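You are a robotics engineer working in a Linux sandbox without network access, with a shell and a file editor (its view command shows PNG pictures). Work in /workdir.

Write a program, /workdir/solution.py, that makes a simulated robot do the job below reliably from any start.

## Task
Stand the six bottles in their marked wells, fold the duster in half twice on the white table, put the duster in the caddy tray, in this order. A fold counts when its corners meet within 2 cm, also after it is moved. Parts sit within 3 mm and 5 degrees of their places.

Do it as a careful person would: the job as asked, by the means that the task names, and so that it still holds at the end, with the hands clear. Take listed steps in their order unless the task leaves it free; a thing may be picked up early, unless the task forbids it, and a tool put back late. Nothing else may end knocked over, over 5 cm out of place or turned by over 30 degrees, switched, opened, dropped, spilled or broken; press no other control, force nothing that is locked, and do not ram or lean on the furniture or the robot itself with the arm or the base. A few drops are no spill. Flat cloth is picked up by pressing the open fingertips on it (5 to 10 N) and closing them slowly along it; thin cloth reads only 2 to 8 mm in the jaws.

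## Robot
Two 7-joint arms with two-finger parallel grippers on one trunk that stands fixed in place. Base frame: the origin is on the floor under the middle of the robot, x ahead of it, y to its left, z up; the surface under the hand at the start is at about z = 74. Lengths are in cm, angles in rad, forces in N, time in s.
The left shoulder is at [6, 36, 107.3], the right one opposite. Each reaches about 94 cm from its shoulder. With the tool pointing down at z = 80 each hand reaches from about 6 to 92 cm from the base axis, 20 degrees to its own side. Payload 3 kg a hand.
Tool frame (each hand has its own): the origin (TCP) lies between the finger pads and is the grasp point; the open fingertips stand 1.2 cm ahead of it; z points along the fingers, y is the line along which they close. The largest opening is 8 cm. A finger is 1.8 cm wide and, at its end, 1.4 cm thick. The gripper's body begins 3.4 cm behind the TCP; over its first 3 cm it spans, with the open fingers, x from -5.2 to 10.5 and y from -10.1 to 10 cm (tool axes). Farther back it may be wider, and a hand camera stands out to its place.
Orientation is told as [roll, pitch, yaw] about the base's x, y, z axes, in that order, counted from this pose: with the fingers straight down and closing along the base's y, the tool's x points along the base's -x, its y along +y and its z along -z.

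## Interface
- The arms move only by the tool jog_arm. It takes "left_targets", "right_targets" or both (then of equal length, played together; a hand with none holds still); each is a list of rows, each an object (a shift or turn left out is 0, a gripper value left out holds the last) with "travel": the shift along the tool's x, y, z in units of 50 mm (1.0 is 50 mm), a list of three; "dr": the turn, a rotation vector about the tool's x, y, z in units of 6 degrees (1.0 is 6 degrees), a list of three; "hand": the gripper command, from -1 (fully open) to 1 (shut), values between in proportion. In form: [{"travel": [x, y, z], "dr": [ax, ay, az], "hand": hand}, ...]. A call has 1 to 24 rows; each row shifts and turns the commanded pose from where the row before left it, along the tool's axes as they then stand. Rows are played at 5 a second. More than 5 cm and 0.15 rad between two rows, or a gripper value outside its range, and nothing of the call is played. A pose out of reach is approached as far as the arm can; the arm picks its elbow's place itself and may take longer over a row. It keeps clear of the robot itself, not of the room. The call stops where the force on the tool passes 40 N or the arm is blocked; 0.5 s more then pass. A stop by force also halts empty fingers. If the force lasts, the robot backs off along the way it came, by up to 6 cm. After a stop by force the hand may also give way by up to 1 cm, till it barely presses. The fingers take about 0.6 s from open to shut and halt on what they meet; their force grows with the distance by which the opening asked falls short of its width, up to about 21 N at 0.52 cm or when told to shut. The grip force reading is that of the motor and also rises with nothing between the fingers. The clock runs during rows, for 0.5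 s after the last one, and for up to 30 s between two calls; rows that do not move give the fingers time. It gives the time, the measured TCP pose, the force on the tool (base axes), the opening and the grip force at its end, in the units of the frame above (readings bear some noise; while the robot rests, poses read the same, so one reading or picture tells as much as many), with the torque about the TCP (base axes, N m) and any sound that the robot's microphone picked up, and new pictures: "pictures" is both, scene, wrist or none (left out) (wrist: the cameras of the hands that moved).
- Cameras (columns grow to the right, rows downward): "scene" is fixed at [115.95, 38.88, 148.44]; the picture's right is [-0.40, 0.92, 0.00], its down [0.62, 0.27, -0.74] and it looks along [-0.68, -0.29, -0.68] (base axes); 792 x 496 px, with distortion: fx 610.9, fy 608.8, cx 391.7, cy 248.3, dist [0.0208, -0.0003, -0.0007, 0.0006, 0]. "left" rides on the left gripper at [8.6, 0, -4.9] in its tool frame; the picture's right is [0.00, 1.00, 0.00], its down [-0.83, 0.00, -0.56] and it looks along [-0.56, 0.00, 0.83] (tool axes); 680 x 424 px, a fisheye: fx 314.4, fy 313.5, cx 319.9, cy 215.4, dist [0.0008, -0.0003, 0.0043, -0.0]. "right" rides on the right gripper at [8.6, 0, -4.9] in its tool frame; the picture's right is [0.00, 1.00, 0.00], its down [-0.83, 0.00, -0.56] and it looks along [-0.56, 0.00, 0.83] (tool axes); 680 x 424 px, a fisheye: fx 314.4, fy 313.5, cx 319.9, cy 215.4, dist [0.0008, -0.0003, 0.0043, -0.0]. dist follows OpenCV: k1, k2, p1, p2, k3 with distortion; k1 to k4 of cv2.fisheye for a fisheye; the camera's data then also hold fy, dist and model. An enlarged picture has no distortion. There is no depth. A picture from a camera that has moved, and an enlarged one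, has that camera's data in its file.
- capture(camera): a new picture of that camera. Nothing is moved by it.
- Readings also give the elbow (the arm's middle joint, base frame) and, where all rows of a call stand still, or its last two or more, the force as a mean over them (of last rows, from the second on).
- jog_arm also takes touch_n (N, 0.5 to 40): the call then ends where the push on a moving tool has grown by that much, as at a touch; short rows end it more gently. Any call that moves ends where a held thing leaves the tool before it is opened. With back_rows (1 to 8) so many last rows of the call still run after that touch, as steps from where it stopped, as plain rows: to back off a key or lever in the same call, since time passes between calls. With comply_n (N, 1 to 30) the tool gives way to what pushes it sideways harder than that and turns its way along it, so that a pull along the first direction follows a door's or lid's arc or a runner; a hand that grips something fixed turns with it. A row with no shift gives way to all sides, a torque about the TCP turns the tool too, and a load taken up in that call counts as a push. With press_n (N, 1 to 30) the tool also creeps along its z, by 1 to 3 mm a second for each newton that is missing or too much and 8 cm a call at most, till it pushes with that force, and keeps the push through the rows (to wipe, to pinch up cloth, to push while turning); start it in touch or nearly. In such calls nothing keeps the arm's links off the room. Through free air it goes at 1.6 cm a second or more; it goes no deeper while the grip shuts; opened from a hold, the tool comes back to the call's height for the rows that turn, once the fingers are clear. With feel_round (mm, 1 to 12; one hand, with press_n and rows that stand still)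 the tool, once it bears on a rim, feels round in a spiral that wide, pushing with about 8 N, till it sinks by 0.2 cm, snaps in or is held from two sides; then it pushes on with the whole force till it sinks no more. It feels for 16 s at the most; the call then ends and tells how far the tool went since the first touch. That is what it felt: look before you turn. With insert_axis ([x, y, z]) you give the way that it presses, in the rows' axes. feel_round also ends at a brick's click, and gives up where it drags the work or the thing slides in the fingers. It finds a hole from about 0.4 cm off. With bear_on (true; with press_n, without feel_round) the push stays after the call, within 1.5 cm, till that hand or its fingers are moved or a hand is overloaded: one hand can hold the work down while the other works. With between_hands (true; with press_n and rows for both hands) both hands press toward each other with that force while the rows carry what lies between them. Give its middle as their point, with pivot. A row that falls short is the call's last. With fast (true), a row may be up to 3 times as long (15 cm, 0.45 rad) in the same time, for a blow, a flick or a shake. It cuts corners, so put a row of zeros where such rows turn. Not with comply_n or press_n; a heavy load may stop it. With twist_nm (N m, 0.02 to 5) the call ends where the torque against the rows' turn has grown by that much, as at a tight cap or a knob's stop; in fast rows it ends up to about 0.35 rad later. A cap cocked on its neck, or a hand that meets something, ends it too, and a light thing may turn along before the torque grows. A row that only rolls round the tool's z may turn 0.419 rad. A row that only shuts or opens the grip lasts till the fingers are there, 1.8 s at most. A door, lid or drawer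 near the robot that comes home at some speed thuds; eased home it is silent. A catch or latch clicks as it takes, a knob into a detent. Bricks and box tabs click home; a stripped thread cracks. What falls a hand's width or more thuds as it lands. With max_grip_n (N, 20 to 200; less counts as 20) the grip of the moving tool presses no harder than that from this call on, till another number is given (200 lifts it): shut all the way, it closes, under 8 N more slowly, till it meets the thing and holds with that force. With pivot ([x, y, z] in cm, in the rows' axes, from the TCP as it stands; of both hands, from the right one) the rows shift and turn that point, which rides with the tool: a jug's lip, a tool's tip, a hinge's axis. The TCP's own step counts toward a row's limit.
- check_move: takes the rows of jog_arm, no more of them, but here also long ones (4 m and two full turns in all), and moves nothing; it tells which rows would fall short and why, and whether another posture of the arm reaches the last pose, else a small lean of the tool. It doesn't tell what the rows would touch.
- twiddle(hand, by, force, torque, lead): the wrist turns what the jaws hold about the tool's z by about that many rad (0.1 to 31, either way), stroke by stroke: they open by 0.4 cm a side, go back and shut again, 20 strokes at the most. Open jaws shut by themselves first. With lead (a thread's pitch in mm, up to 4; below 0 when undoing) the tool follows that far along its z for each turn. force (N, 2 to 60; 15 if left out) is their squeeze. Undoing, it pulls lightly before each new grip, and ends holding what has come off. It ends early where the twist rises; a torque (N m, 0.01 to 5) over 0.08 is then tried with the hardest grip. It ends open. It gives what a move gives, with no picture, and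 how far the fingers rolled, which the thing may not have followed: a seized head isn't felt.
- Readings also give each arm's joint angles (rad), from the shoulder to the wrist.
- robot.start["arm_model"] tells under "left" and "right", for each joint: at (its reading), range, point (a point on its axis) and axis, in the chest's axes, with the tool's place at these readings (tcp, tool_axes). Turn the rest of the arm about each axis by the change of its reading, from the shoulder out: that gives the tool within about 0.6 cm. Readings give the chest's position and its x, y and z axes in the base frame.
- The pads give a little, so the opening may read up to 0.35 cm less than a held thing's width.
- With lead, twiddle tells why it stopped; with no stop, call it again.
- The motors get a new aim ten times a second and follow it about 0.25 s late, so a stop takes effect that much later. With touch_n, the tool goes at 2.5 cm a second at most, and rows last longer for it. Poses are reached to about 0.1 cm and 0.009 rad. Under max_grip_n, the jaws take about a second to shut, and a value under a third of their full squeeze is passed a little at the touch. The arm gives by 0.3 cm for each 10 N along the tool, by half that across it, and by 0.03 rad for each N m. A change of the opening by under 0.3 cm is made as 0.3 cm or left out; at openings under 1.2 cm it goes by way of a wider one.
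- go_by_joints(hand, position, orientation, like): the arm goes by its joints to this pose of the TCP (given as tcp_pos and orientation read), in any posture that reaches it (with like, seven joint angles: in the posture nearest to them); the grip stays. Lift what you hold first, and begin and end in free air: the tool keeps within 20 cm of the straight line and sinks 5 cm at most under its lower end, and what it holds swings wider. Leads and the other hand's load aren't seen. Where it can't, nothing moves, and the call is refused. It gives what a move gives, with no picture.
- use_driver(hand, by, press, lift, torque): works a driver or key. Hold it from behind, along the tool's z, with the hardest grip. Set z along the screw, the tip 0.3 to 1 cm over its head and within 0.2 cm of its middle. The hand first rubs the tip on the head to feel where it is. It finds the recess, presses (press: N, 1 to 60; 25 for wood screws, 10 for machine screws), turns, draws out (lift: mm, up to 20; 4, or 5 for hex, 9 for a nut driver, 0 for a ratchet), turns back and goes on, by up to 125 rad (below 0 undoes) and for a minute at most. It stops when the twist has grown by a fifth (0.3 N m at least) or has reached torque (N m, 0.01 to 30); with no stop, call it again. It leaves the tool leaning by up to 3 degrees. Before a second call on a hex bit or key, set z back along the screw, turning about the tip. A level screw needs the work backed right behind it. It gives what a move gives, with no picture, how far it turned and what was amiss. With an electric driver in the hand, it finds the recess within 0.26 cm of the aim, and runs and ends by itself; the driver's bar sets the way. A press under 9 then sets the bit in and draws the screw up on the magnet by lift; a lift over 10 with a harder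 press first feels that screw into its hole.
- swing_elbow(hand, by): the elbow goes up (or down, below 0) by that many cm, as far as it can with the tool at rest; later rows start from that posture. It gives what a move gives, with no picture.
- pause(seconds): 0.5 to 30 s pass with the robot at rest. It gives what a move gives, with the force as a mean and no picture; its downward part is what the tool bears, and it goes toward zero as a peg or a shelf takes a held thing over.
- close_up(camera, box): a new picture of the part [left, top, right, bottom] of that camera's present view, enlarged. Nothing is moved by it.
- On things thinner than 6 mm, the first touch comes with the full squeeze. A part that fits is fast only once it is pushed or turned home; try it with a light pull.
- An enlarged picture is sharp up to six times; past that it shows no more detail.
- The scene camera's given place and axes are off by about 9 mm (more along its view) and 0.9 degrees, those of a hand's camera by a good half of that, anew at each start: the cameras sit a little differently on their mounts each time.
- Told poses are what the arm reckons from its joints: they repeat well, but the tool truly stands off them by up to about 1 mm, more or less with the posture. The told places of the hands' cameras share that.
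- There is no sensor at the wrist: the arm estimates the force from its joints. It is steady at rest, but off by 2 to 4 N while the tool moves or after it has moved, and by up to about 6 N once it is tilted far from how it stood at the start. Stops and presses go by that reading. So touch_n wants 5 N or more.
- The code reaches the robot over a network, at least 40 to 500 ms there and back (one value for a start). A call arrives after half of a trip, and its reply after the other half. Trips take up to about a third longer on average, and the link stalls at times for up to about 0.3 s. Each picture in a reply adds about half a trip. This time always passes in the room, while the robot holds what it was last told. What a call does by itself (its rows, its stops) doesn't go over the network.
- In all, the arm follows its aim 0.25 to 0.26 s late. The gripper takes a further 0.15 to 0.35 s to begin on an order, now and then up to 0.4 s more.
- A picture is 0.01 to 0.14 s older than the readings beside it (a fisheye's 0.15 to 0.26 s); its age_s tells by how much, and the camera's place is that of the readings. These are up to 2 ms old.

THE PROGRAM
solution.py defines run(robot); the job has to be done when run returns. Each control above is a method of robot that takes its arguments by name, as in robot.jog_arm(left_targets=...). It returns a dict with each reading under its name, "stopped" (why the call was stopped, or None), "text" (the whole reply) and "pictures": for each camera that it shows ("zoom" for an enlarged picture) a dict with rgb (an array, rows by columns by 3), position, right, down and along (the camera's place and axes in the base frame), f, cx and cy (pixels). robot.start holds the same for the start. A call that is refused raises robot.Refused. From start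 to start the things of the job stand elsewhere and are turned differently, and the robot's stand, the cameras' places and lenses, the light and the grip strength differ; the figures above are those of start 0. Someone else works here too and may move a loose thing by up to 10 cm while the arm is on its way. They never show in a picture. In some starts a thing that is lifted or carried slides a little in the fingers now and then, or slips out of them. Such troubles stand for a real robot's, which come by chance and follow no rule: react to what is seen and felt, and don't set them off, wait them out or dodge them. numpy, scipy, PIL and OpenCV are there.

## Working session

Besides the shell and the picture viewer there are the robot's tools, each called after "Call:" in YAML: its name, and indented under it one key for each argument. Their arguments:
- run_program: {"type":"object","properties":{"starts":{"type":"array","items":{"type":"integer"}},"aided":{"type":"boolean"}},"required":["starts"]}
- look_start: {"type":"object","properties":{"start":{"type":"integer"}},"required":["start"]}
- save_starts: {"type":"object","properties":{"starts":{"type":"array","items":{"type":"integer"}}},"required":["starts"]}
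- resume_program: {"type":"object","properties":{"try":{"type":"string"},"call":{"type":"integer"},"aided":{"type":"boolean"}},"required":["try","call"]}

Start 0 reads:
time_s: 0.0
left_tcp_pos: [52.93, 29.95, 104.92]
left_orientation: [0.0, 0.0, 0.002]
left_force: [0.0, 0.0, 0.0]
left_wrist_torque: [0.0, 0.0, 0.0]
left_finger_gap: 8.0
left_grip_force: 0.1
left_joint angles: [0.035, -0.197, 0.091, 2.351, 0.021, 0.988, 0.112]
left_elbow: [7.8, 35.21, 139.92]
right_tcp_pos: [65.98, -20.96, 108.51]
right_orientation: [0.0, 0.0, 0.0]
right_force: [0.0, 0.0, 0.0]
right_wrist_torque: [0.0, 0.0, 0.0]
right_finger_gap: 8.0
right_grip_force: 0.1
right_joint angles: [0.171, 0.204, 0.08, 1.768, -0.017, 1.171, 0.257]
right_elbow: [20.1, -32.89, 136.59]
chest position: [0.01, 0.01, 107.29]
chest axes: [[1.0, 0.0004, 0.0], [-0.0004, 1.0, 0.0], [0.0, 0.0, 1.0]]
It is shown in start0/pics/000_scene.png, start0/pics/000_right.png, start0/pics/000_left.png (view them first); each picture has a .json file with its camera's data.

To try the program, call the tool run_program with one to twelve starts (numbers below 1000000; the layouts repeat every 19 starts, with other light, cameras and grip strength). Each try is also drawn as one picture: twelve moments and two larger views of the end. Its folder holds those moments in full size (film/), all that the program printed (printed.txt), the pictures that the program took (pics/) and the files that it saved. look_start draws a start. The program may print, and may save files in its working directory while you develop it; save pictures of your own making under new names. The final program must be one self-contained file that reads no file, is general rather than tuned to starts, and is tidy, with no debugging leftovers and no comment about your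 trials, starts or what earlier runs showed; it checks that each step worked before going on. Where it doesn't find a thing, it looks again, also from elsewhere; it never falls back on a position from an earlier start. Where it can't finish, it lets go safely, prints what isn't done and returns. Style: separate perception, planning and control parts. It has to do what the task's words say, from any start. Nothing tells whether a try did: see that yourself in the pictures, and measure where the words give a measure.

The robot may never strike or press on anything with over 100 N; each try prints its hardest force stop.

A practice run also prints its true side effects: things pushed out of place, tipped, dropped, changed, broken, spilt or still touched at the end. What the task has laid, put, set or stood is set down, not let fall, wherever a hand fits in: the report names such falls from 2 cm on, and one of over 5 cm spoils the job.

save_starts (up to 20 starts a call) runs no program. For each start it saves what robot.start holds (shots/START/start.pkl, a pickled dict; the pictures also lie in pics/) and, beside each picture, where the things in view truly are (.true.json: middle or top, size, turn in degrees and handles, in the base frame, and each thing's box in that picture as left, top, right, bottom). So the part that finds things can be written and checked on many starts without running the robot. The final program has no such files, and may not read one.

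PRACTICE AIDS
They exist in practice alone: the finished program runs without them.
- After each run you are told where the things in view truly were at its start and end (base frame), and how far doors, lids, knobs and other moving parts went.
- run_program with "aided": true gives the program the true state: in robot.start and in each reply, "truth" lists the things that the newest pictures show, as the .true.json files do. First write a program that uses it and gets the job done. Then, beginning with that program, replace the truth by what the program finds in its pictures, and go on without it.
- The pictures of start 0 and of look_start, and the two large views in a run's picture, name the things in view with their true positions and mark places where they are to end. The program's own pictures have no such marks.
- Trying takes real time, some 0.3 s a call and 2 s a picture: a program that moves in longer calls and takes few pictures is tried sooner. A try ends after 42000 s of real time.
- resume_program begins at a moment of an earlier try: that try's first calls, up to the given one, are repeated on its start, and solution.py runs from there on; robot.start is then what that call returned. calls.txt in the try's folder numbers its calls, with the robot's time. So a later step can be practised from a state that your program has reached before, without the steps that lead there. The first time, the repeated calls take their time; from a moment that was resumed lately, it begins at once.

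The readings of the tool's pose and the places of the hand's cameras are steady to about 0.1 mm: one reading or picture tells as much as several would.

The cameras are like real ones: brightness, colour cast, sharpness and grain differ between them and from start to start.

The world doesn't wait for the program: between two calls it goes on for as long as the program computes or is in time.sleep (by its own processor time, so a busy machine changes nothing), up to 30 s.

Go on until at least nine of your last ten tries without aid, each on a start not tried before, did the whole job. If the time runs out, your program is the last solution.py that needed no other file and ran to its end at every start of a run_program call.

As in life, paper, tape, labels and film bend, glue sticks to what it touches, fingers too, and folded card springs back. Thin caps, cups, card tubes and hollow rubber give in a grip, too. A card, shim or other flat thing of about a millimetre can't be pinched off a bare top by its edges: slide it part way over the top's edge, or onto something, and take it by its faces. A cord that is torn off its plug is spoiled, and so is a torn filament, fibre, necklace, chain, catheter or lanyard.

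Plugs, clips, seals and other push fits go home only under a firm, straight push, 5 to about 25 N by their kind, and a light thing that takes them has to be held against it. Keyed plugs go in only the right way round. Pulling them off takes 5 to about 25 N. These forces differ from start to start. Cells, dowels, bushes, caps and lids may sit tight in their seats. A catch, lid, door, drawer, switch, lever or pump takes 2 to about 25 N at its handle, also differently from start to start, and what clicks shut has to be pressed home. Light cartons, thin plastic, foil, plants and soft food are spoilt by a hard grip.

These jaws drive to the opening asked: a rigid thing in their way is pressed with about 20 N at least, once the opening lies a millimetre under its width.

```bash
cd /workdir; ls -laR . | head -50; cat start0/pics/*.json; nproc; free -g; python3 -c "import cv2, numpy, scipy; print(cv2.__version__, numpy.__version__, scipy.__version__)"; pip list 2>/dev/null
```

```text
.:
total 16
drwxr-xr-x  4 agent agent 4096 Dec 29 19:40 .
drwxr-xr-x 22 root  root  4096 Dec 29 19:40 ..
drwxr-xr-x  2 agent agent 4096 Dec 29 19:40 pics
drwxr-xr-x  3 agent agent 4096 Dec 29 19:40 start0

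./pics:
total 8
drwxr-xr-x 2 agent agent 4096 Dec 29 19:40 .
drwxr-xr-x 4 agent agent 4096 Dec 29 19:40 ..

./start0:
total 12
drwxr-xr-x 3 agent agent 4096 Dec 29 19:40 .
drwxr-xr-x 4 agent agent 4096 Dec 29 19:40 ..
drwxr-xr-x 2 agent agent 4096 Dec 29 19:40 pics

./start0/pics:
total 1332
drwxr-xr-x 2 agent agent   4096 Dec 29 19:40 .
drwxr-xr-x 3 agent agent   4096 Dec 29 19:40 ..
-rw-r--r-- 1 agent agent    267 Jan  1  1970 000_left.json
-rw-r--r-- 1 agent agent 390986 Jan  1  1970 000_left.png
-rw-r--r-- 1 agent agent    268 Jan  1  1970 000_right.json
-rw-r--r-- 1 agent agent 422100 Jan  1  1970 000_right.png
-rw-r--r-- 1 agent agent    273 Jan  1  1970 000_scene.json
-rw-r--r-- 1 agent agent 524135 Jan  1  1970 000_scene.png
{"position": [44.28, 29.91, 109.86], "right": [-0.0013, 1.0, 0.0011], "down": [0.8274, 0.0006, 0.5616], "along": [0.5616, 0.0017, -0.8274], "f": 314.4, "cx": 319.9, "cy": 215.4, "fy": 313.5, "dist": [0.0008, -0.0003, 0.0043, -0.0], "model": "fisheye", "age_s": 0.219}{"position": [57.52, -20.94, 113.43], "right": [-0.0005, 1.0, 0.0009], "down": [0.8279, -0.0001, 0.5608], "along": [0.5608, 0.001, -0.8279], "f": 314.4, "cx": 319.9, "cy": 215.4, "fy": 313.5, "dist": [0.0008, -0.0003, 0.0043, -0.0], "model": "fisheye", "age_s": 0.183}{"position": [115.95, 38.88, 148.44], "right": [-0.3991, 0.9169, 0.0], "down": [0.62, 0.2699, -0.7367], "along": [-0.6755, -0.294, -0.6762], "f": 610.9, "cx": 391.7, "cy": 248.3, "fy": 608.8, "dist": [0.0208, -0.0003, -0.0007, 0.0006, 0], "model": "radial", "age_s": 0.045}2
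               total        used        free      shared  buff/cache   available
Mem:               3           0           3           0           0           3
Swap:              0           0           0
4.12.0 2.3.5 1.16.1
```

View /workdir/start0/pics/000_scene.png

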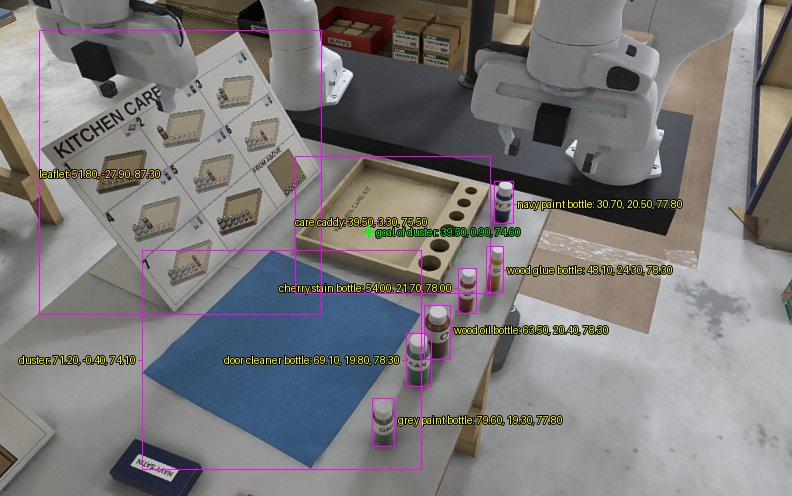

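View /workdir/start0/pics/000_right.png

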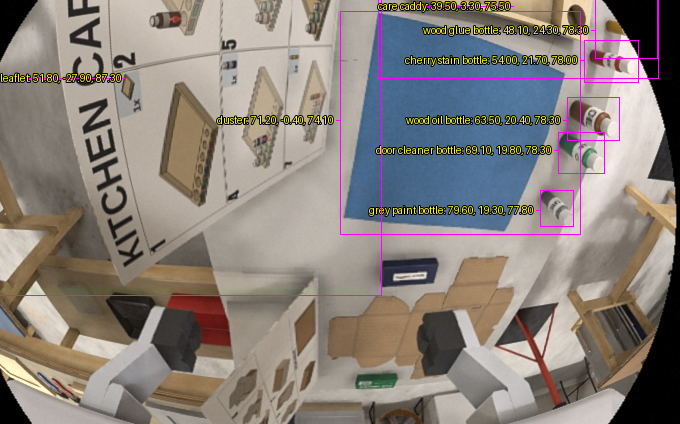

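View /workdir/start0/pics/000_left.png

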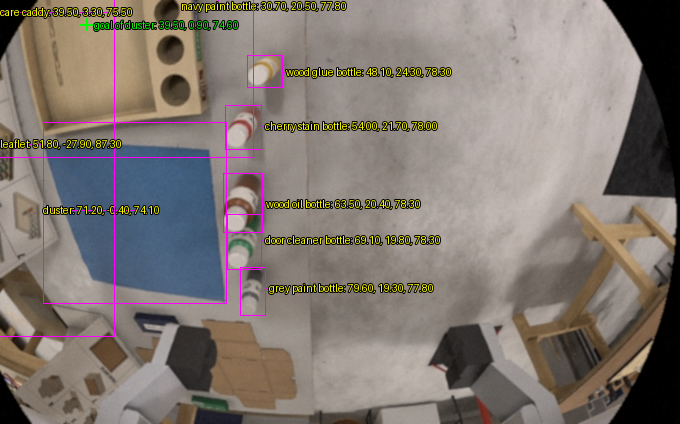

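Call:
save_starts:
  starts: [0,1,2,3,4,5,6,7,8,9,10,11,12,13,14,15,16,17,18,19]

```text
shots/0: start.pkl, pics/000_scene.true.json, pics/000_right.true.json, pics/000_left.true.json
shots/1: start.pkl, pics/000_scene.true.json, pics/000_right.true.json, pics/000_left.true.json
shots/2: start.pkl, pics/000_scene.true.json, pics/000_right.true.json, pics/000_left.true.json
shots/3: start.pkl, pics/000_scene.true.json, pics/000_right.true.json, pics/000_left.true.json
shots/4: start.pkl, pics/000_scene.true.json, pics/000_right.true.json, pics/000_left.true.json
shots/5: start.pkl, pics/000_scene.true.json, pics/000_right.true.json, pics/000_left.true.json
shots/6: start.pkl, pics/000_scene.true.json, pics/000_right.true.json, pics/000_left.true.json
shots/7: start.pkl, pics/000_scene.true.json, pics/000_right.true.json, pics/000_left.true.json
shots/8: start.pkl, pics/000_scene.true.json, pics/000_right.true.json, pics/000_left.true.json
shots/9: start.pkl, pics/000_scene.true.json, pics/000_right.true.json, pics/000_left.true.json
shots/10: start.pkl, pics/000_scene.true.json, pics/000_right.true.json, pics/000_left.true.json
shots/11: start.pkl, pics/000_scene.true.json, pics/000_right.true.json, pics/000_left.true.json
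shots/12: start.pkl, pics/000_scene.true.json, pics/000_right.true.json, pics/000_left.true.json
shots/13: start.pkl, pics/000_scene.true.json, pics/000_right.true.json, pics/000_left.true.json
shots/14: start.pkl, pics/000_scene.true.json, pics/000_right.true.json, pics/000_left.true.json
shots/15: start.pkl, pics/000_scene.true.json, pics/000_right.true.json, pics/000_left.true.json
shots/16: start.pkl, pics/000_scene.true.json, pics/000_right.true.json, pics/000_left.true.json
shots/17: start.pkl, pics/000_scene.true.json, pics/000_right.true.json, pics/000_left.true.json
shots/18: start.pkl, pics/000_scene.true.json, pics/000_right.true.json, pics/000_left.true.json
shots/19: start.pkl, pics/000_scene.true.json, pics/000_right.true.json, pics/000_left.true.json
```

Call:
look_start:
  start: 1

```text
time_s: 0.0
left_tcp_pos: [49.55, 28.77, 105.33]
left_orientation: [0.0, 0.0, 0.0]
left_force: [0.0, 0.0, 0.0]
left_wrist_torque: [0.0, 0.0, 0.0]
left_finger_gap: 8.0
left_grip_force: 0.0
left_joint angles: [0.063, -0.3, 0.098, 2.442, 0.033, 0.998, 0.136]
left_elbow: [4.49, 35.31, 139.91]
right_tcp_pos: [53.57, -9.5, 109.07]
right_orientation: [0.0, 0.0, 0.0]
right_force: [0.0, 0.0, 0.0]
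right_wrist_torque: [0.0, 0.0, 0.0]
right_finger_gap: 8.0
right_grip_force: 0.0
right_joint angles: [0.38, -0.024, 0.127, 2.046, 0.003, 1.121, 0.506]
right_elbow: [12.5, -32.29, 139.08]
chest position: [0.0, -0.01, 107.3]
chest axes: [[1.0, 0.0, 0.0], [0.0, 1.0, 0.0], [0.0, 0.0, 1.0]]
pictures: runs/002_start1/pics/000_scene.png, runs/002_start1/pics/000_right.png, runs/002_start1/pics/000_left.png
```

```bash
cd /workdir; cat shots/0/pics/000_scene.true.json; echo; python3 -c "
import pickle
s=pickle.load(open('shots/0/start.pkl','rb'))
for k,v in s.items():
    if k=='pictures':
        for c,p in v.items(): print(c,{a:(b if a!='rgb' else b.shape) for a,b in p.items()})
    else: print(k,repr(v))
"; ls shots/0/pics
```

```text
{"time_s": 0.0, "things": [{"name": "wood oil bottle", "centre": [63.5, 20.4, 78.3], "size": [3.6, 3.6, 8.6], "yaw": 177.0, "tilt": 0, "foot_top_z": [74.0, 82.6], "box": [424, 305, 450, 359]}, {"name": "door cleaner bottle", "centre": [69.1, 19.8, 78.3], "size": [3.2, 3.2, 8.6], "yaw": -100.0, "tilt": 0, "foot_top_z": [74.0, 82.6], "box": [406, 333, 431, 386]}, {"name": "navy paint bottle", "centre": [30.7, 20.5, 77.8], "size": [2.9, 2.9, 7.6], "yaw": 26.0, "tilt": 0, "foot_top_z": [74.0, 81.6], "box": [494, 181, 513, 223]}, {"name": "grey paint bottle", "centre": [79.6, 19.3, 77.8], "size": [2.6, 2.6, 7.6], "yaw": -15.0, "tilt": 0, "foot_top_z": [74.0, 81.6], "box": [372, 398, 394, 446]}, {"name": "cherry stain bottle", "centre": [54.0, 21.7, 78.0], "size": [2.4, 2.4, 8.1], "yaw": 157.0, "tilt": 0, "foot_top_z": [74.0, 82.1], "box": [458, 268, 476, 313]}, {"name": "wood glue bottle", "centre": [48.1, 24.3, 78.3], "size": [2.1, 2.1, 8.6], "yaw": 165.0, "tilt": 0, "foot_top_z": [74.0, 82.6], "box": [486, 246, 503, 292]}, {"name": "duster", "centre":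 [71.2, -0.4, 74.1], "corners": [[54.8, -13.7, 74.1], [84.4, -16.8, 74.2], [87.3, 12.7, 74.1], [58.2, 15.8, 74.2]], "top_z": 74.4, "own_corners": [[87.3, 12.7, 74.1], [58.2, 15.8, 74.2], [54.8, -13.7, 74.1], [84.4, -16.8, 74.2]], "lies_open": 1.0, "box": [142, 250, 421, 469]}, {"name": "white table", "top": [84.0, -6.0, 74.0], "size": [123.0, 66.0], "yaw": -180.0}, {"name": "caddy tray", "top": [39.5, 0.9, 74.6], "size": [24.8, 20.0], "yaw": -180.0}, {"name": "leaflet", "centre": [51.8, -27.9, 87.3], "size": [42.0, 19.3, 26.5], "yaw": 176.0, "tilt": 0, "foot_top_z": [74.0, 100.5], "box": [39, 30, 321, 314]}, {"name": "care caddy", "centre": [39.5, 3.3, 75.5], "size": [26.4, 26.6, 3.0], "yaw": -180.0, "tilt": 0, "foot_top_z": [74.0, 77.0], "box": [295, 156, 490, 293]}]}
stopped None
text 'time_s: 0.0\nleft_tcp_pos: [52.93, 29.95, 104.92]\nleft_orientation: [0.0, 0.0, 0.002]\nleft_force: [0.0, 0.0, 0.0]\nleft_wrist_torque: [0.0, 0.0, 0.0]\nleft_finger_gap: 8.0\nleft_grip_force: 0.1\nleft_joint angles: [0.035, -0.197, 0.091, 2.351, 0.021, 0.988, 0.112]\nleft_elbow: [7.8, 35.21, 139.92]\nright_tcp_pos: [65.98, -20.96, 108.51]\nright_orientation: [0.0, 0.0, 0.0]\nright_force: [0.0, 0.0, 0.0]\nright_wrist_torque: [0.0, 0.0, 0.0]\nright_finger_gap: 8.0\nright_grip_force: 0.1\nright_joint angles: [0.171, 0.204, 0.08, 1.768, -0.017, 1.171, 0.257]\nright_elbow: [20.1, -32.89, 136.59]\nchest position: [0.01, 0.01, 107.29]\nchest axes: [[1.0, 0.0004, 0.0], [-0.0004, 1.0, 0.0], [0.0, 0.0, 1.0]]'
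time_s 0.0
left_tcp_pos [52.93, 29.95, 104.92]
left_orientation [0.0, 0.0, 0.002]
left_force [0.0, 0.0, 0.0]
left_wrist_torque [0.0, 0.0, 0.0]
left_finger_gap 8.0
left_grip_force 0.1
left_joint angles [0.035, -0.197, 0.091, 2.351, 0.021, 0.988, 0.112]
left_elbow [7.8, 35.21, 139.92]
right_tcp_pos [65.98, -20.96, 108.51]
right_orientation [0.0, 0.0, 0.0]
right_force [0.0, 0.0, 0.0]
right_wrist_torque [0.0, 0.0, 0.0]
right_finger_gap 8.0
right_grip_force 0.1
right_joint angles [0.171, 0.204, 0.08, 1.768, -0.017, 1.171, 0.257]
right_elbow [20.1, -32.89, 136.59]
chest position [0.01, 0.01, 107.29]
chest axes [[1.0, 0.0004, 0.0], [-0.0004, 1.0, 0.0], [0.0, 0.0, 1.0]]
scene {'position': array([115.95,  38.88, 148.44]), 'right': array([-0.3991,  0.9169,  0.    ]), 'down': array([ 0.62  ,  0.2699, -0.7367]), 'along': array([-0.6755, -0.294 , -0.6762]), 'f': 610.9, 'cx': 391.7, 'cy': 248.3, 'fy': 608.8, 'dist': array([ 0.0208, -0.0003, -0.0007,  0.0006,  0.    ]), 'model': 'radial', 'age_s': 0.045, 'rgb': (496, 792, 3)}
right {'position': array([ 57.52, -20.94, 113.43]), 'right': array([-5.e-04,  1.e+00,  9.e-04]), 'down': array([ 8.279e-01, -1.000e-04,  5.608e-01]), 'along': array([ 0.5608,  0.001 , -0.8279]), 'f': 314.4, 'cx': 319.9, 'cy': 215.4, 'fy': 313.5, 'dist': array([ 0.0008, -0.0003,  0.0043, -0.    ]), 'model': 'fisheye', 'age_s': 0.183, 'rgb': (424, 680, 3)}
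left {'position': array([ 44.28,  29.91, 109.86]), 'right': array([-0.0013,  1.    ,  0.0011]), 'down': array([8.274e-01, 6.000e-04, 5.616e-01]), 'along': array([ 0.5616,  0.0017, -0.8274]), 'f': 314.4, 'cx': 319.9, 'cy': 215.4, 'fy': 313.5, 'dist': array([ 0.0008, -0.0003,  0.0043, -0.    ]), 'model': 'fisheye', 'age_s': 0.219, 'rgb': (424, 680, 3)}
arm_model {'left': {'at': [0.03526, -0.19705, 0.09006, 2.35043, 0.02129, 0.98716, 0.1124], 'range': [[-2.86234, 2.86234], [-1.72788, 1.72788], [-2.86234, 2.86234], [0.10472, 3.03687], [-2.86234, 2.86234], [-0.57596, 3.12414], [-3.64774, 2.07694]], 'point': [[6.0, 36.0, 0.0], [6.0, 36.0, 0.0], [-0.18, 36.22, 30.99], [7.85, 35.19, 32.6], [44.19, 30.93, 18.33], [44.19, 30.93, 18.33], [52.94, 29.95, 7.64]], 'axis': [[0.0, 0.0, -1.0], [0.0352, 0.9994, 0.0], [0.1956, -0.0069, -0.9807], [0.1232, 0.9922, 0.0176], [-0.8294, 0.0932, 0.5508], [0.1115, 0.9938, -0.0002], [-0.0003, 0.0002, 1.0]], 'slides': [False, False, False, False, False, False, False], 'tcp': [52.94, 29.95, -2.36], 'tool_axes': [[-1.0, -0.0006, -0.0003], [-0.0006, 1.0, -0.0002], [0.0003, -0.0002, -1.0]]}, 'right': {'at': [0.17139, 0.20403, 0.08029, 1.76732, -0.01763, 1.17146, 0.25709], 'range': [[-2.86234, 2.86234], [-1.72788, 1.72788], [-2.86234, 2.86234], [0.10472, 3.03687], [-2.86234, 2.86234], [-0.57596, 3.12414], [-3.64774, 2.07694]], 'point': [[6.0, -36.0, 0.0], [6.0, -36.0, 0.0], [12.31, -34.91, 30.94], [20.13, -32.88, 29.28], [57.48, -23.22, 21.93], [57.48, -23.22, 21.93], [65.99, -20.98, 11.22]], 'axis': [[0.0, 0.0, 1.0], [-0.1705, 0.9854, 0.0], [0.1996, 0.0345, 0.9793], [-0.2474, 0.9688, 0.0163], [0.8909, 0.2341, -0.3893], [-0.2541, 0.9672, 0.0], [-0.0005, -0.0002, -1.0]], 'slides': [False, False, False, False, False, False, False], 'tcp': [65.98, -20.99, 1.22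], 'tool_axes': [[-1.0, 0.0001, 0.0005], [0.0001, 1.0, -0.0002], [-0.0005, -0.0002, -1.0]]}}
000_left.json
000_left.png
000_left.true.json
000_right.json
000_right.png
000_right.true.json
000_scene.json
000_scene.png
000_scene.true.json
```

```bash
cd /workdir; mkdir -p tmp; python3 -c "
import cv2, numpy as np
for g in range(0,20,6):
    ims=[cv2.imread(f'shots/{i}/pics/000_scene.png') for i in range(g,min(g+6,20))]
    while len(ims)<6: ims.append(np.zeros_like(ims[0]))
    for k,im in enumerate(ims): cv2.putText(im,str(g+k),(10,480),0,1,(0,0,255),2)
    cv2.imwrite(f'tmp/sc{g}.png',np.vstack([np.hstack(ims[i:i+2]) for i in (0,2,4)]))
"
```

```text
(no output)
```

View /workdir/tmp/sc0.png

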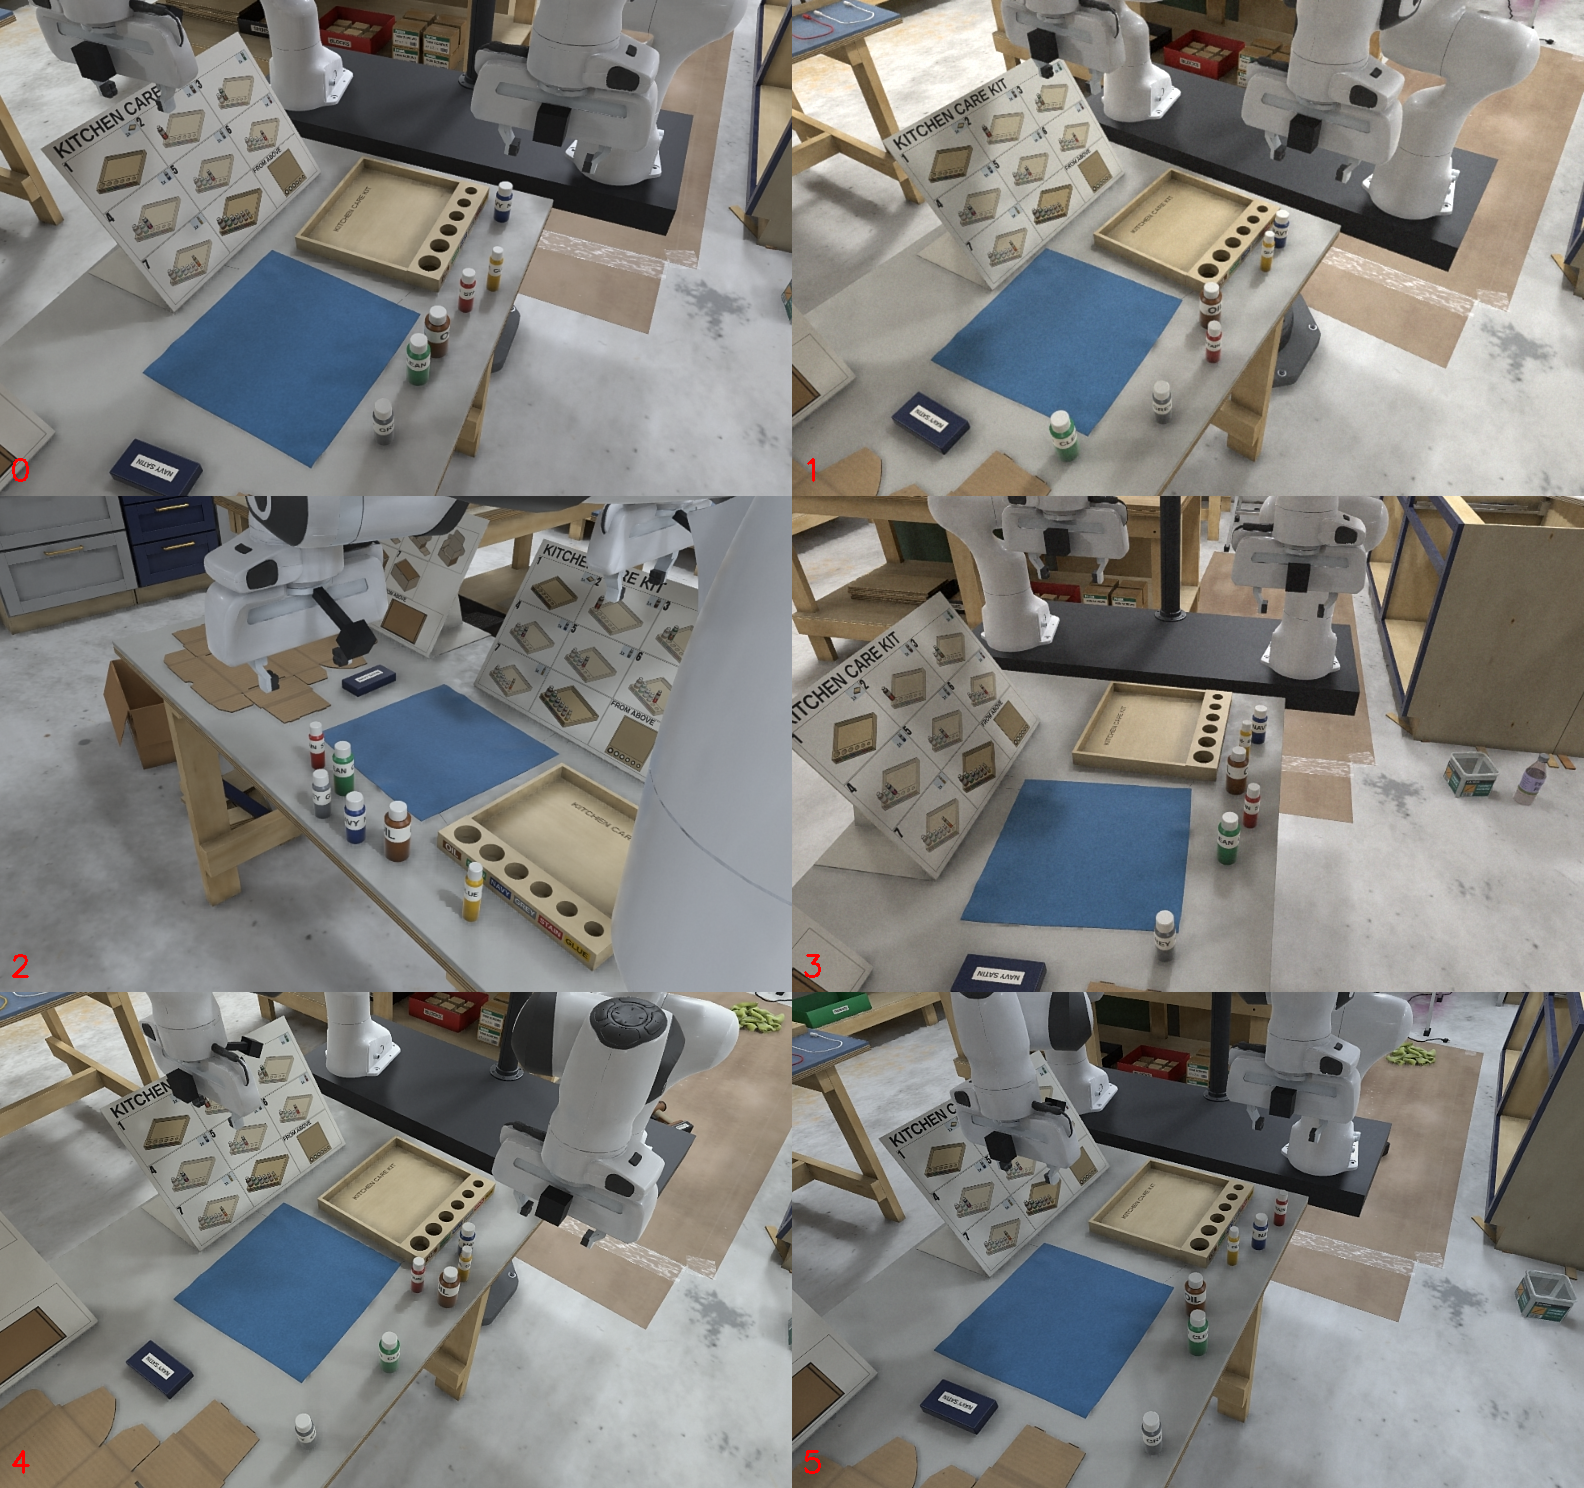

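View /workdir/tmp/sc6.png

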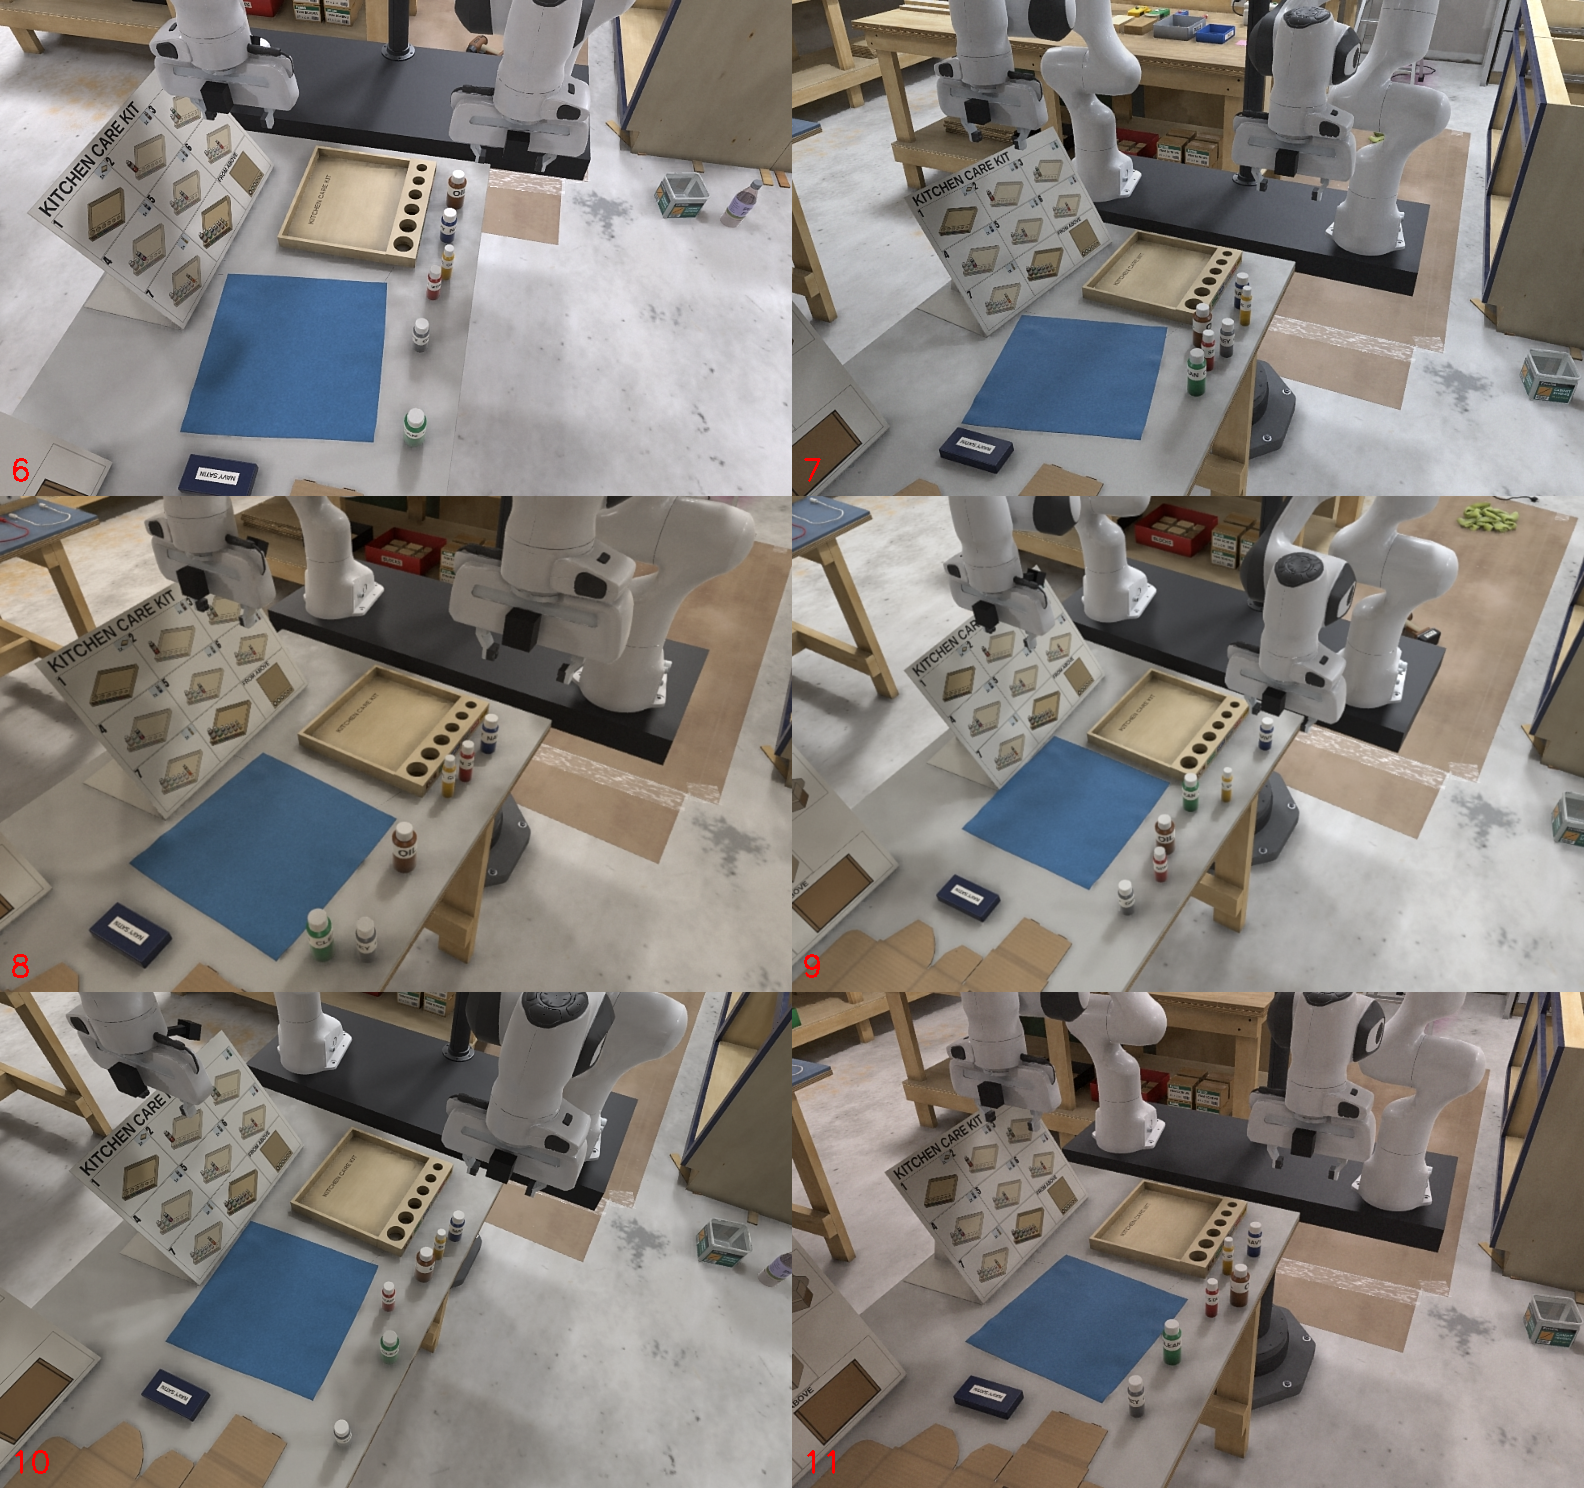

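View /workdir/tmp/sc12.png

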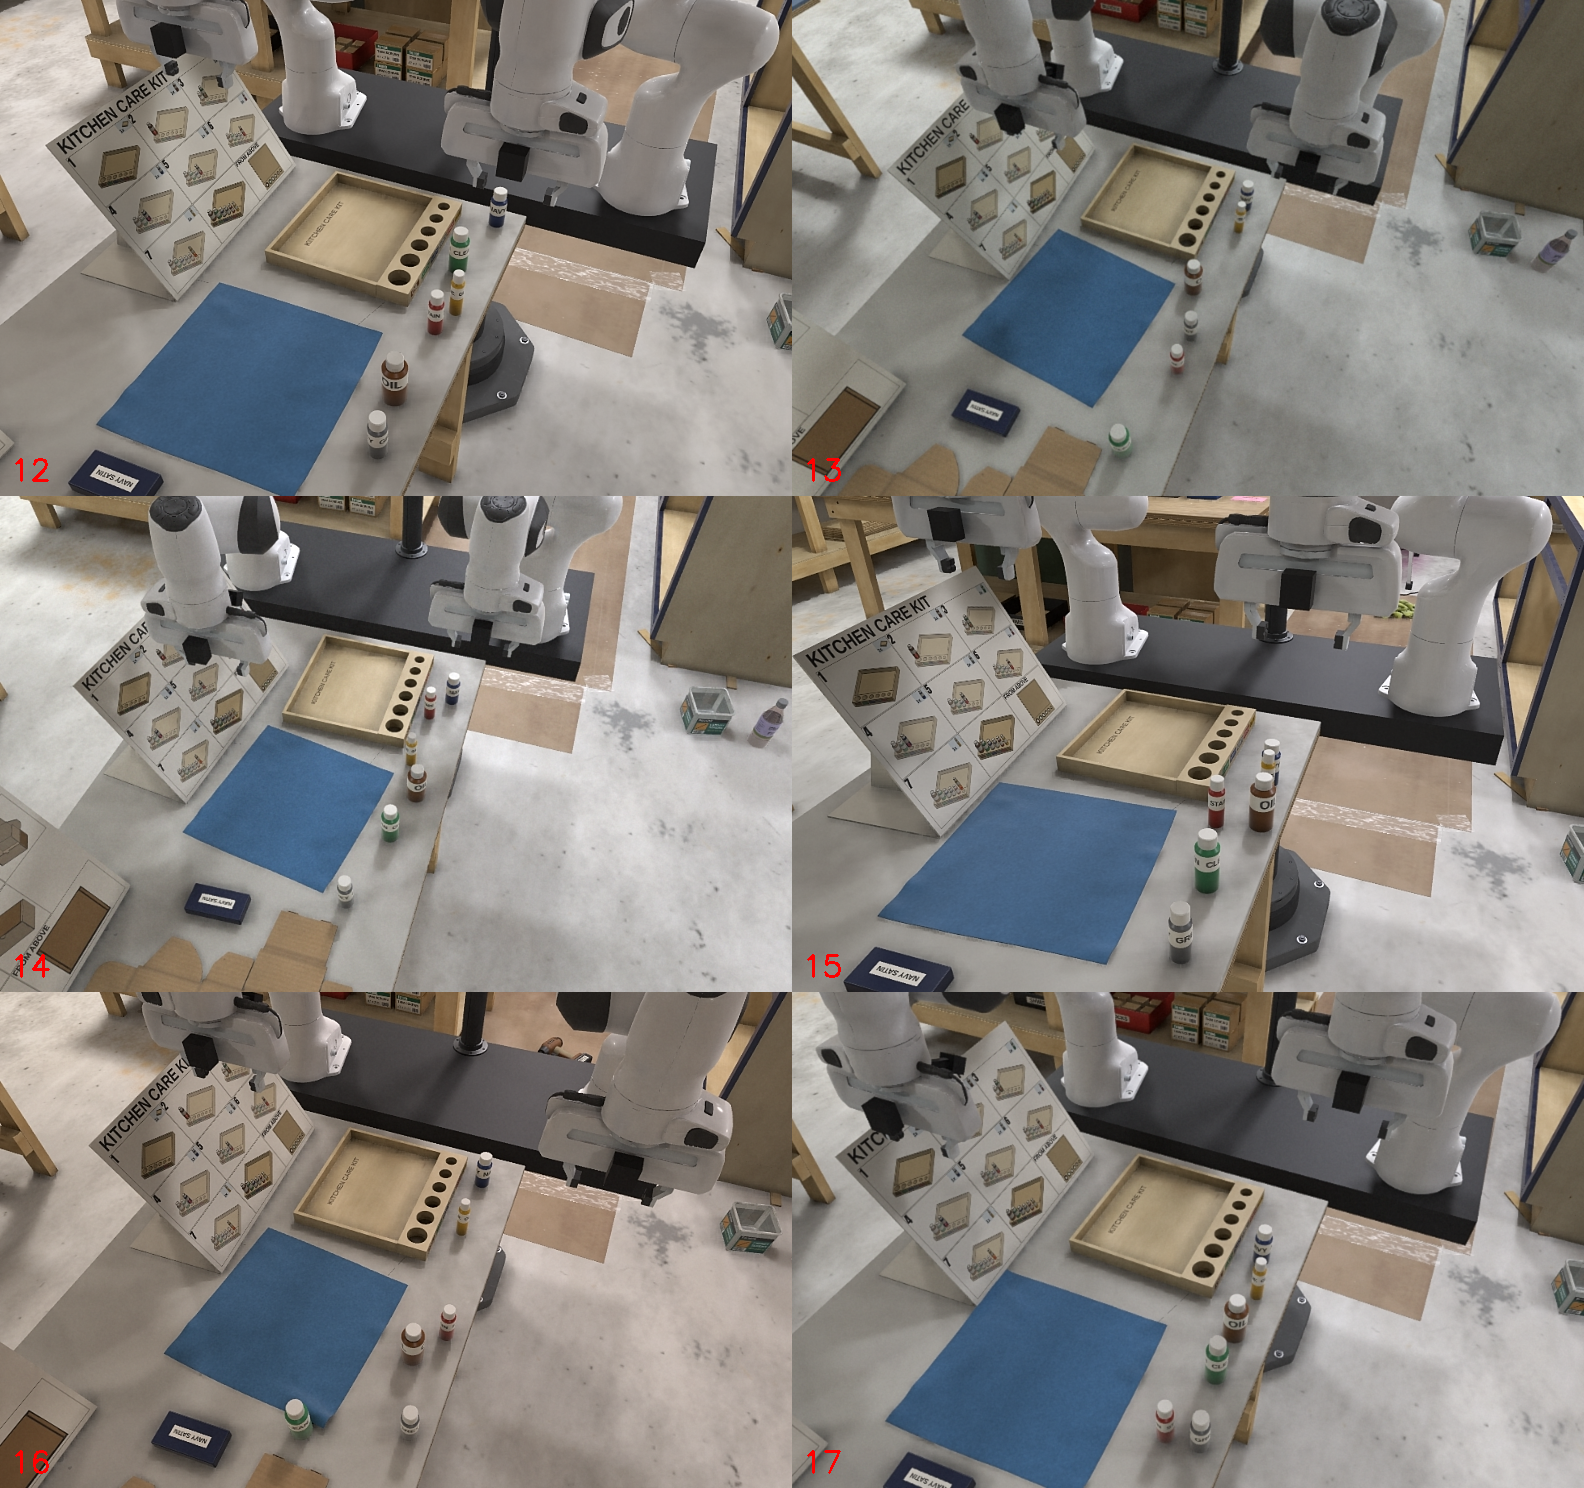

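```bash
cd /workdir; python3 -c "
import json,pickle,glob
for i in range(20):
    T={}
    for c in ('scene','left','right'):
        for t in json.load(open(f'shots/{i}/pics/000_{c}.true.json'))['things']: T[t['name']]=t
    s=pickle.load(open(f'shots/{i}/start.pkl','rb'))
    print(i,'cam',s['scene']['position'],'L',s['left_tcp_pos'],'R',s['right_tcp_pos'], 'chest', s['chest position'])
    print('   ',' '.join(f\"{n.split()[1][:4] if n.startswith(('wood','door')) else n.split()[0][:4]}({t['centre'][0]},{t['centre'][1]})\" for n,t in T.items() if 'bottle' in n))
    print('    caddy',T['care caddy']['centre'],T['care caddy']['yaw'],'tbl',T['white table']['top'],T['white table']['yaw'],'leaf',T['leaflet']['centre'],T['leaflet']['yaw'], [n for n in T if 'bottle' not in n and n not in('duster','white table','caddy tray','leaflet','care caddy')])
    print('    dust',[c[:2] for c in T['duster']['corners']])
"
```

```text
Traceback (most recent call last):
  File "<string>", line 8, in <module>
    print(i,'cam',s['scene']['position'],'L',s['left_tcp_pos'],'R',s['right_tcp_pos'], 'chest', s['chest position'])
                  ~^^^^^^^^^
KeyError: 'scene'
```

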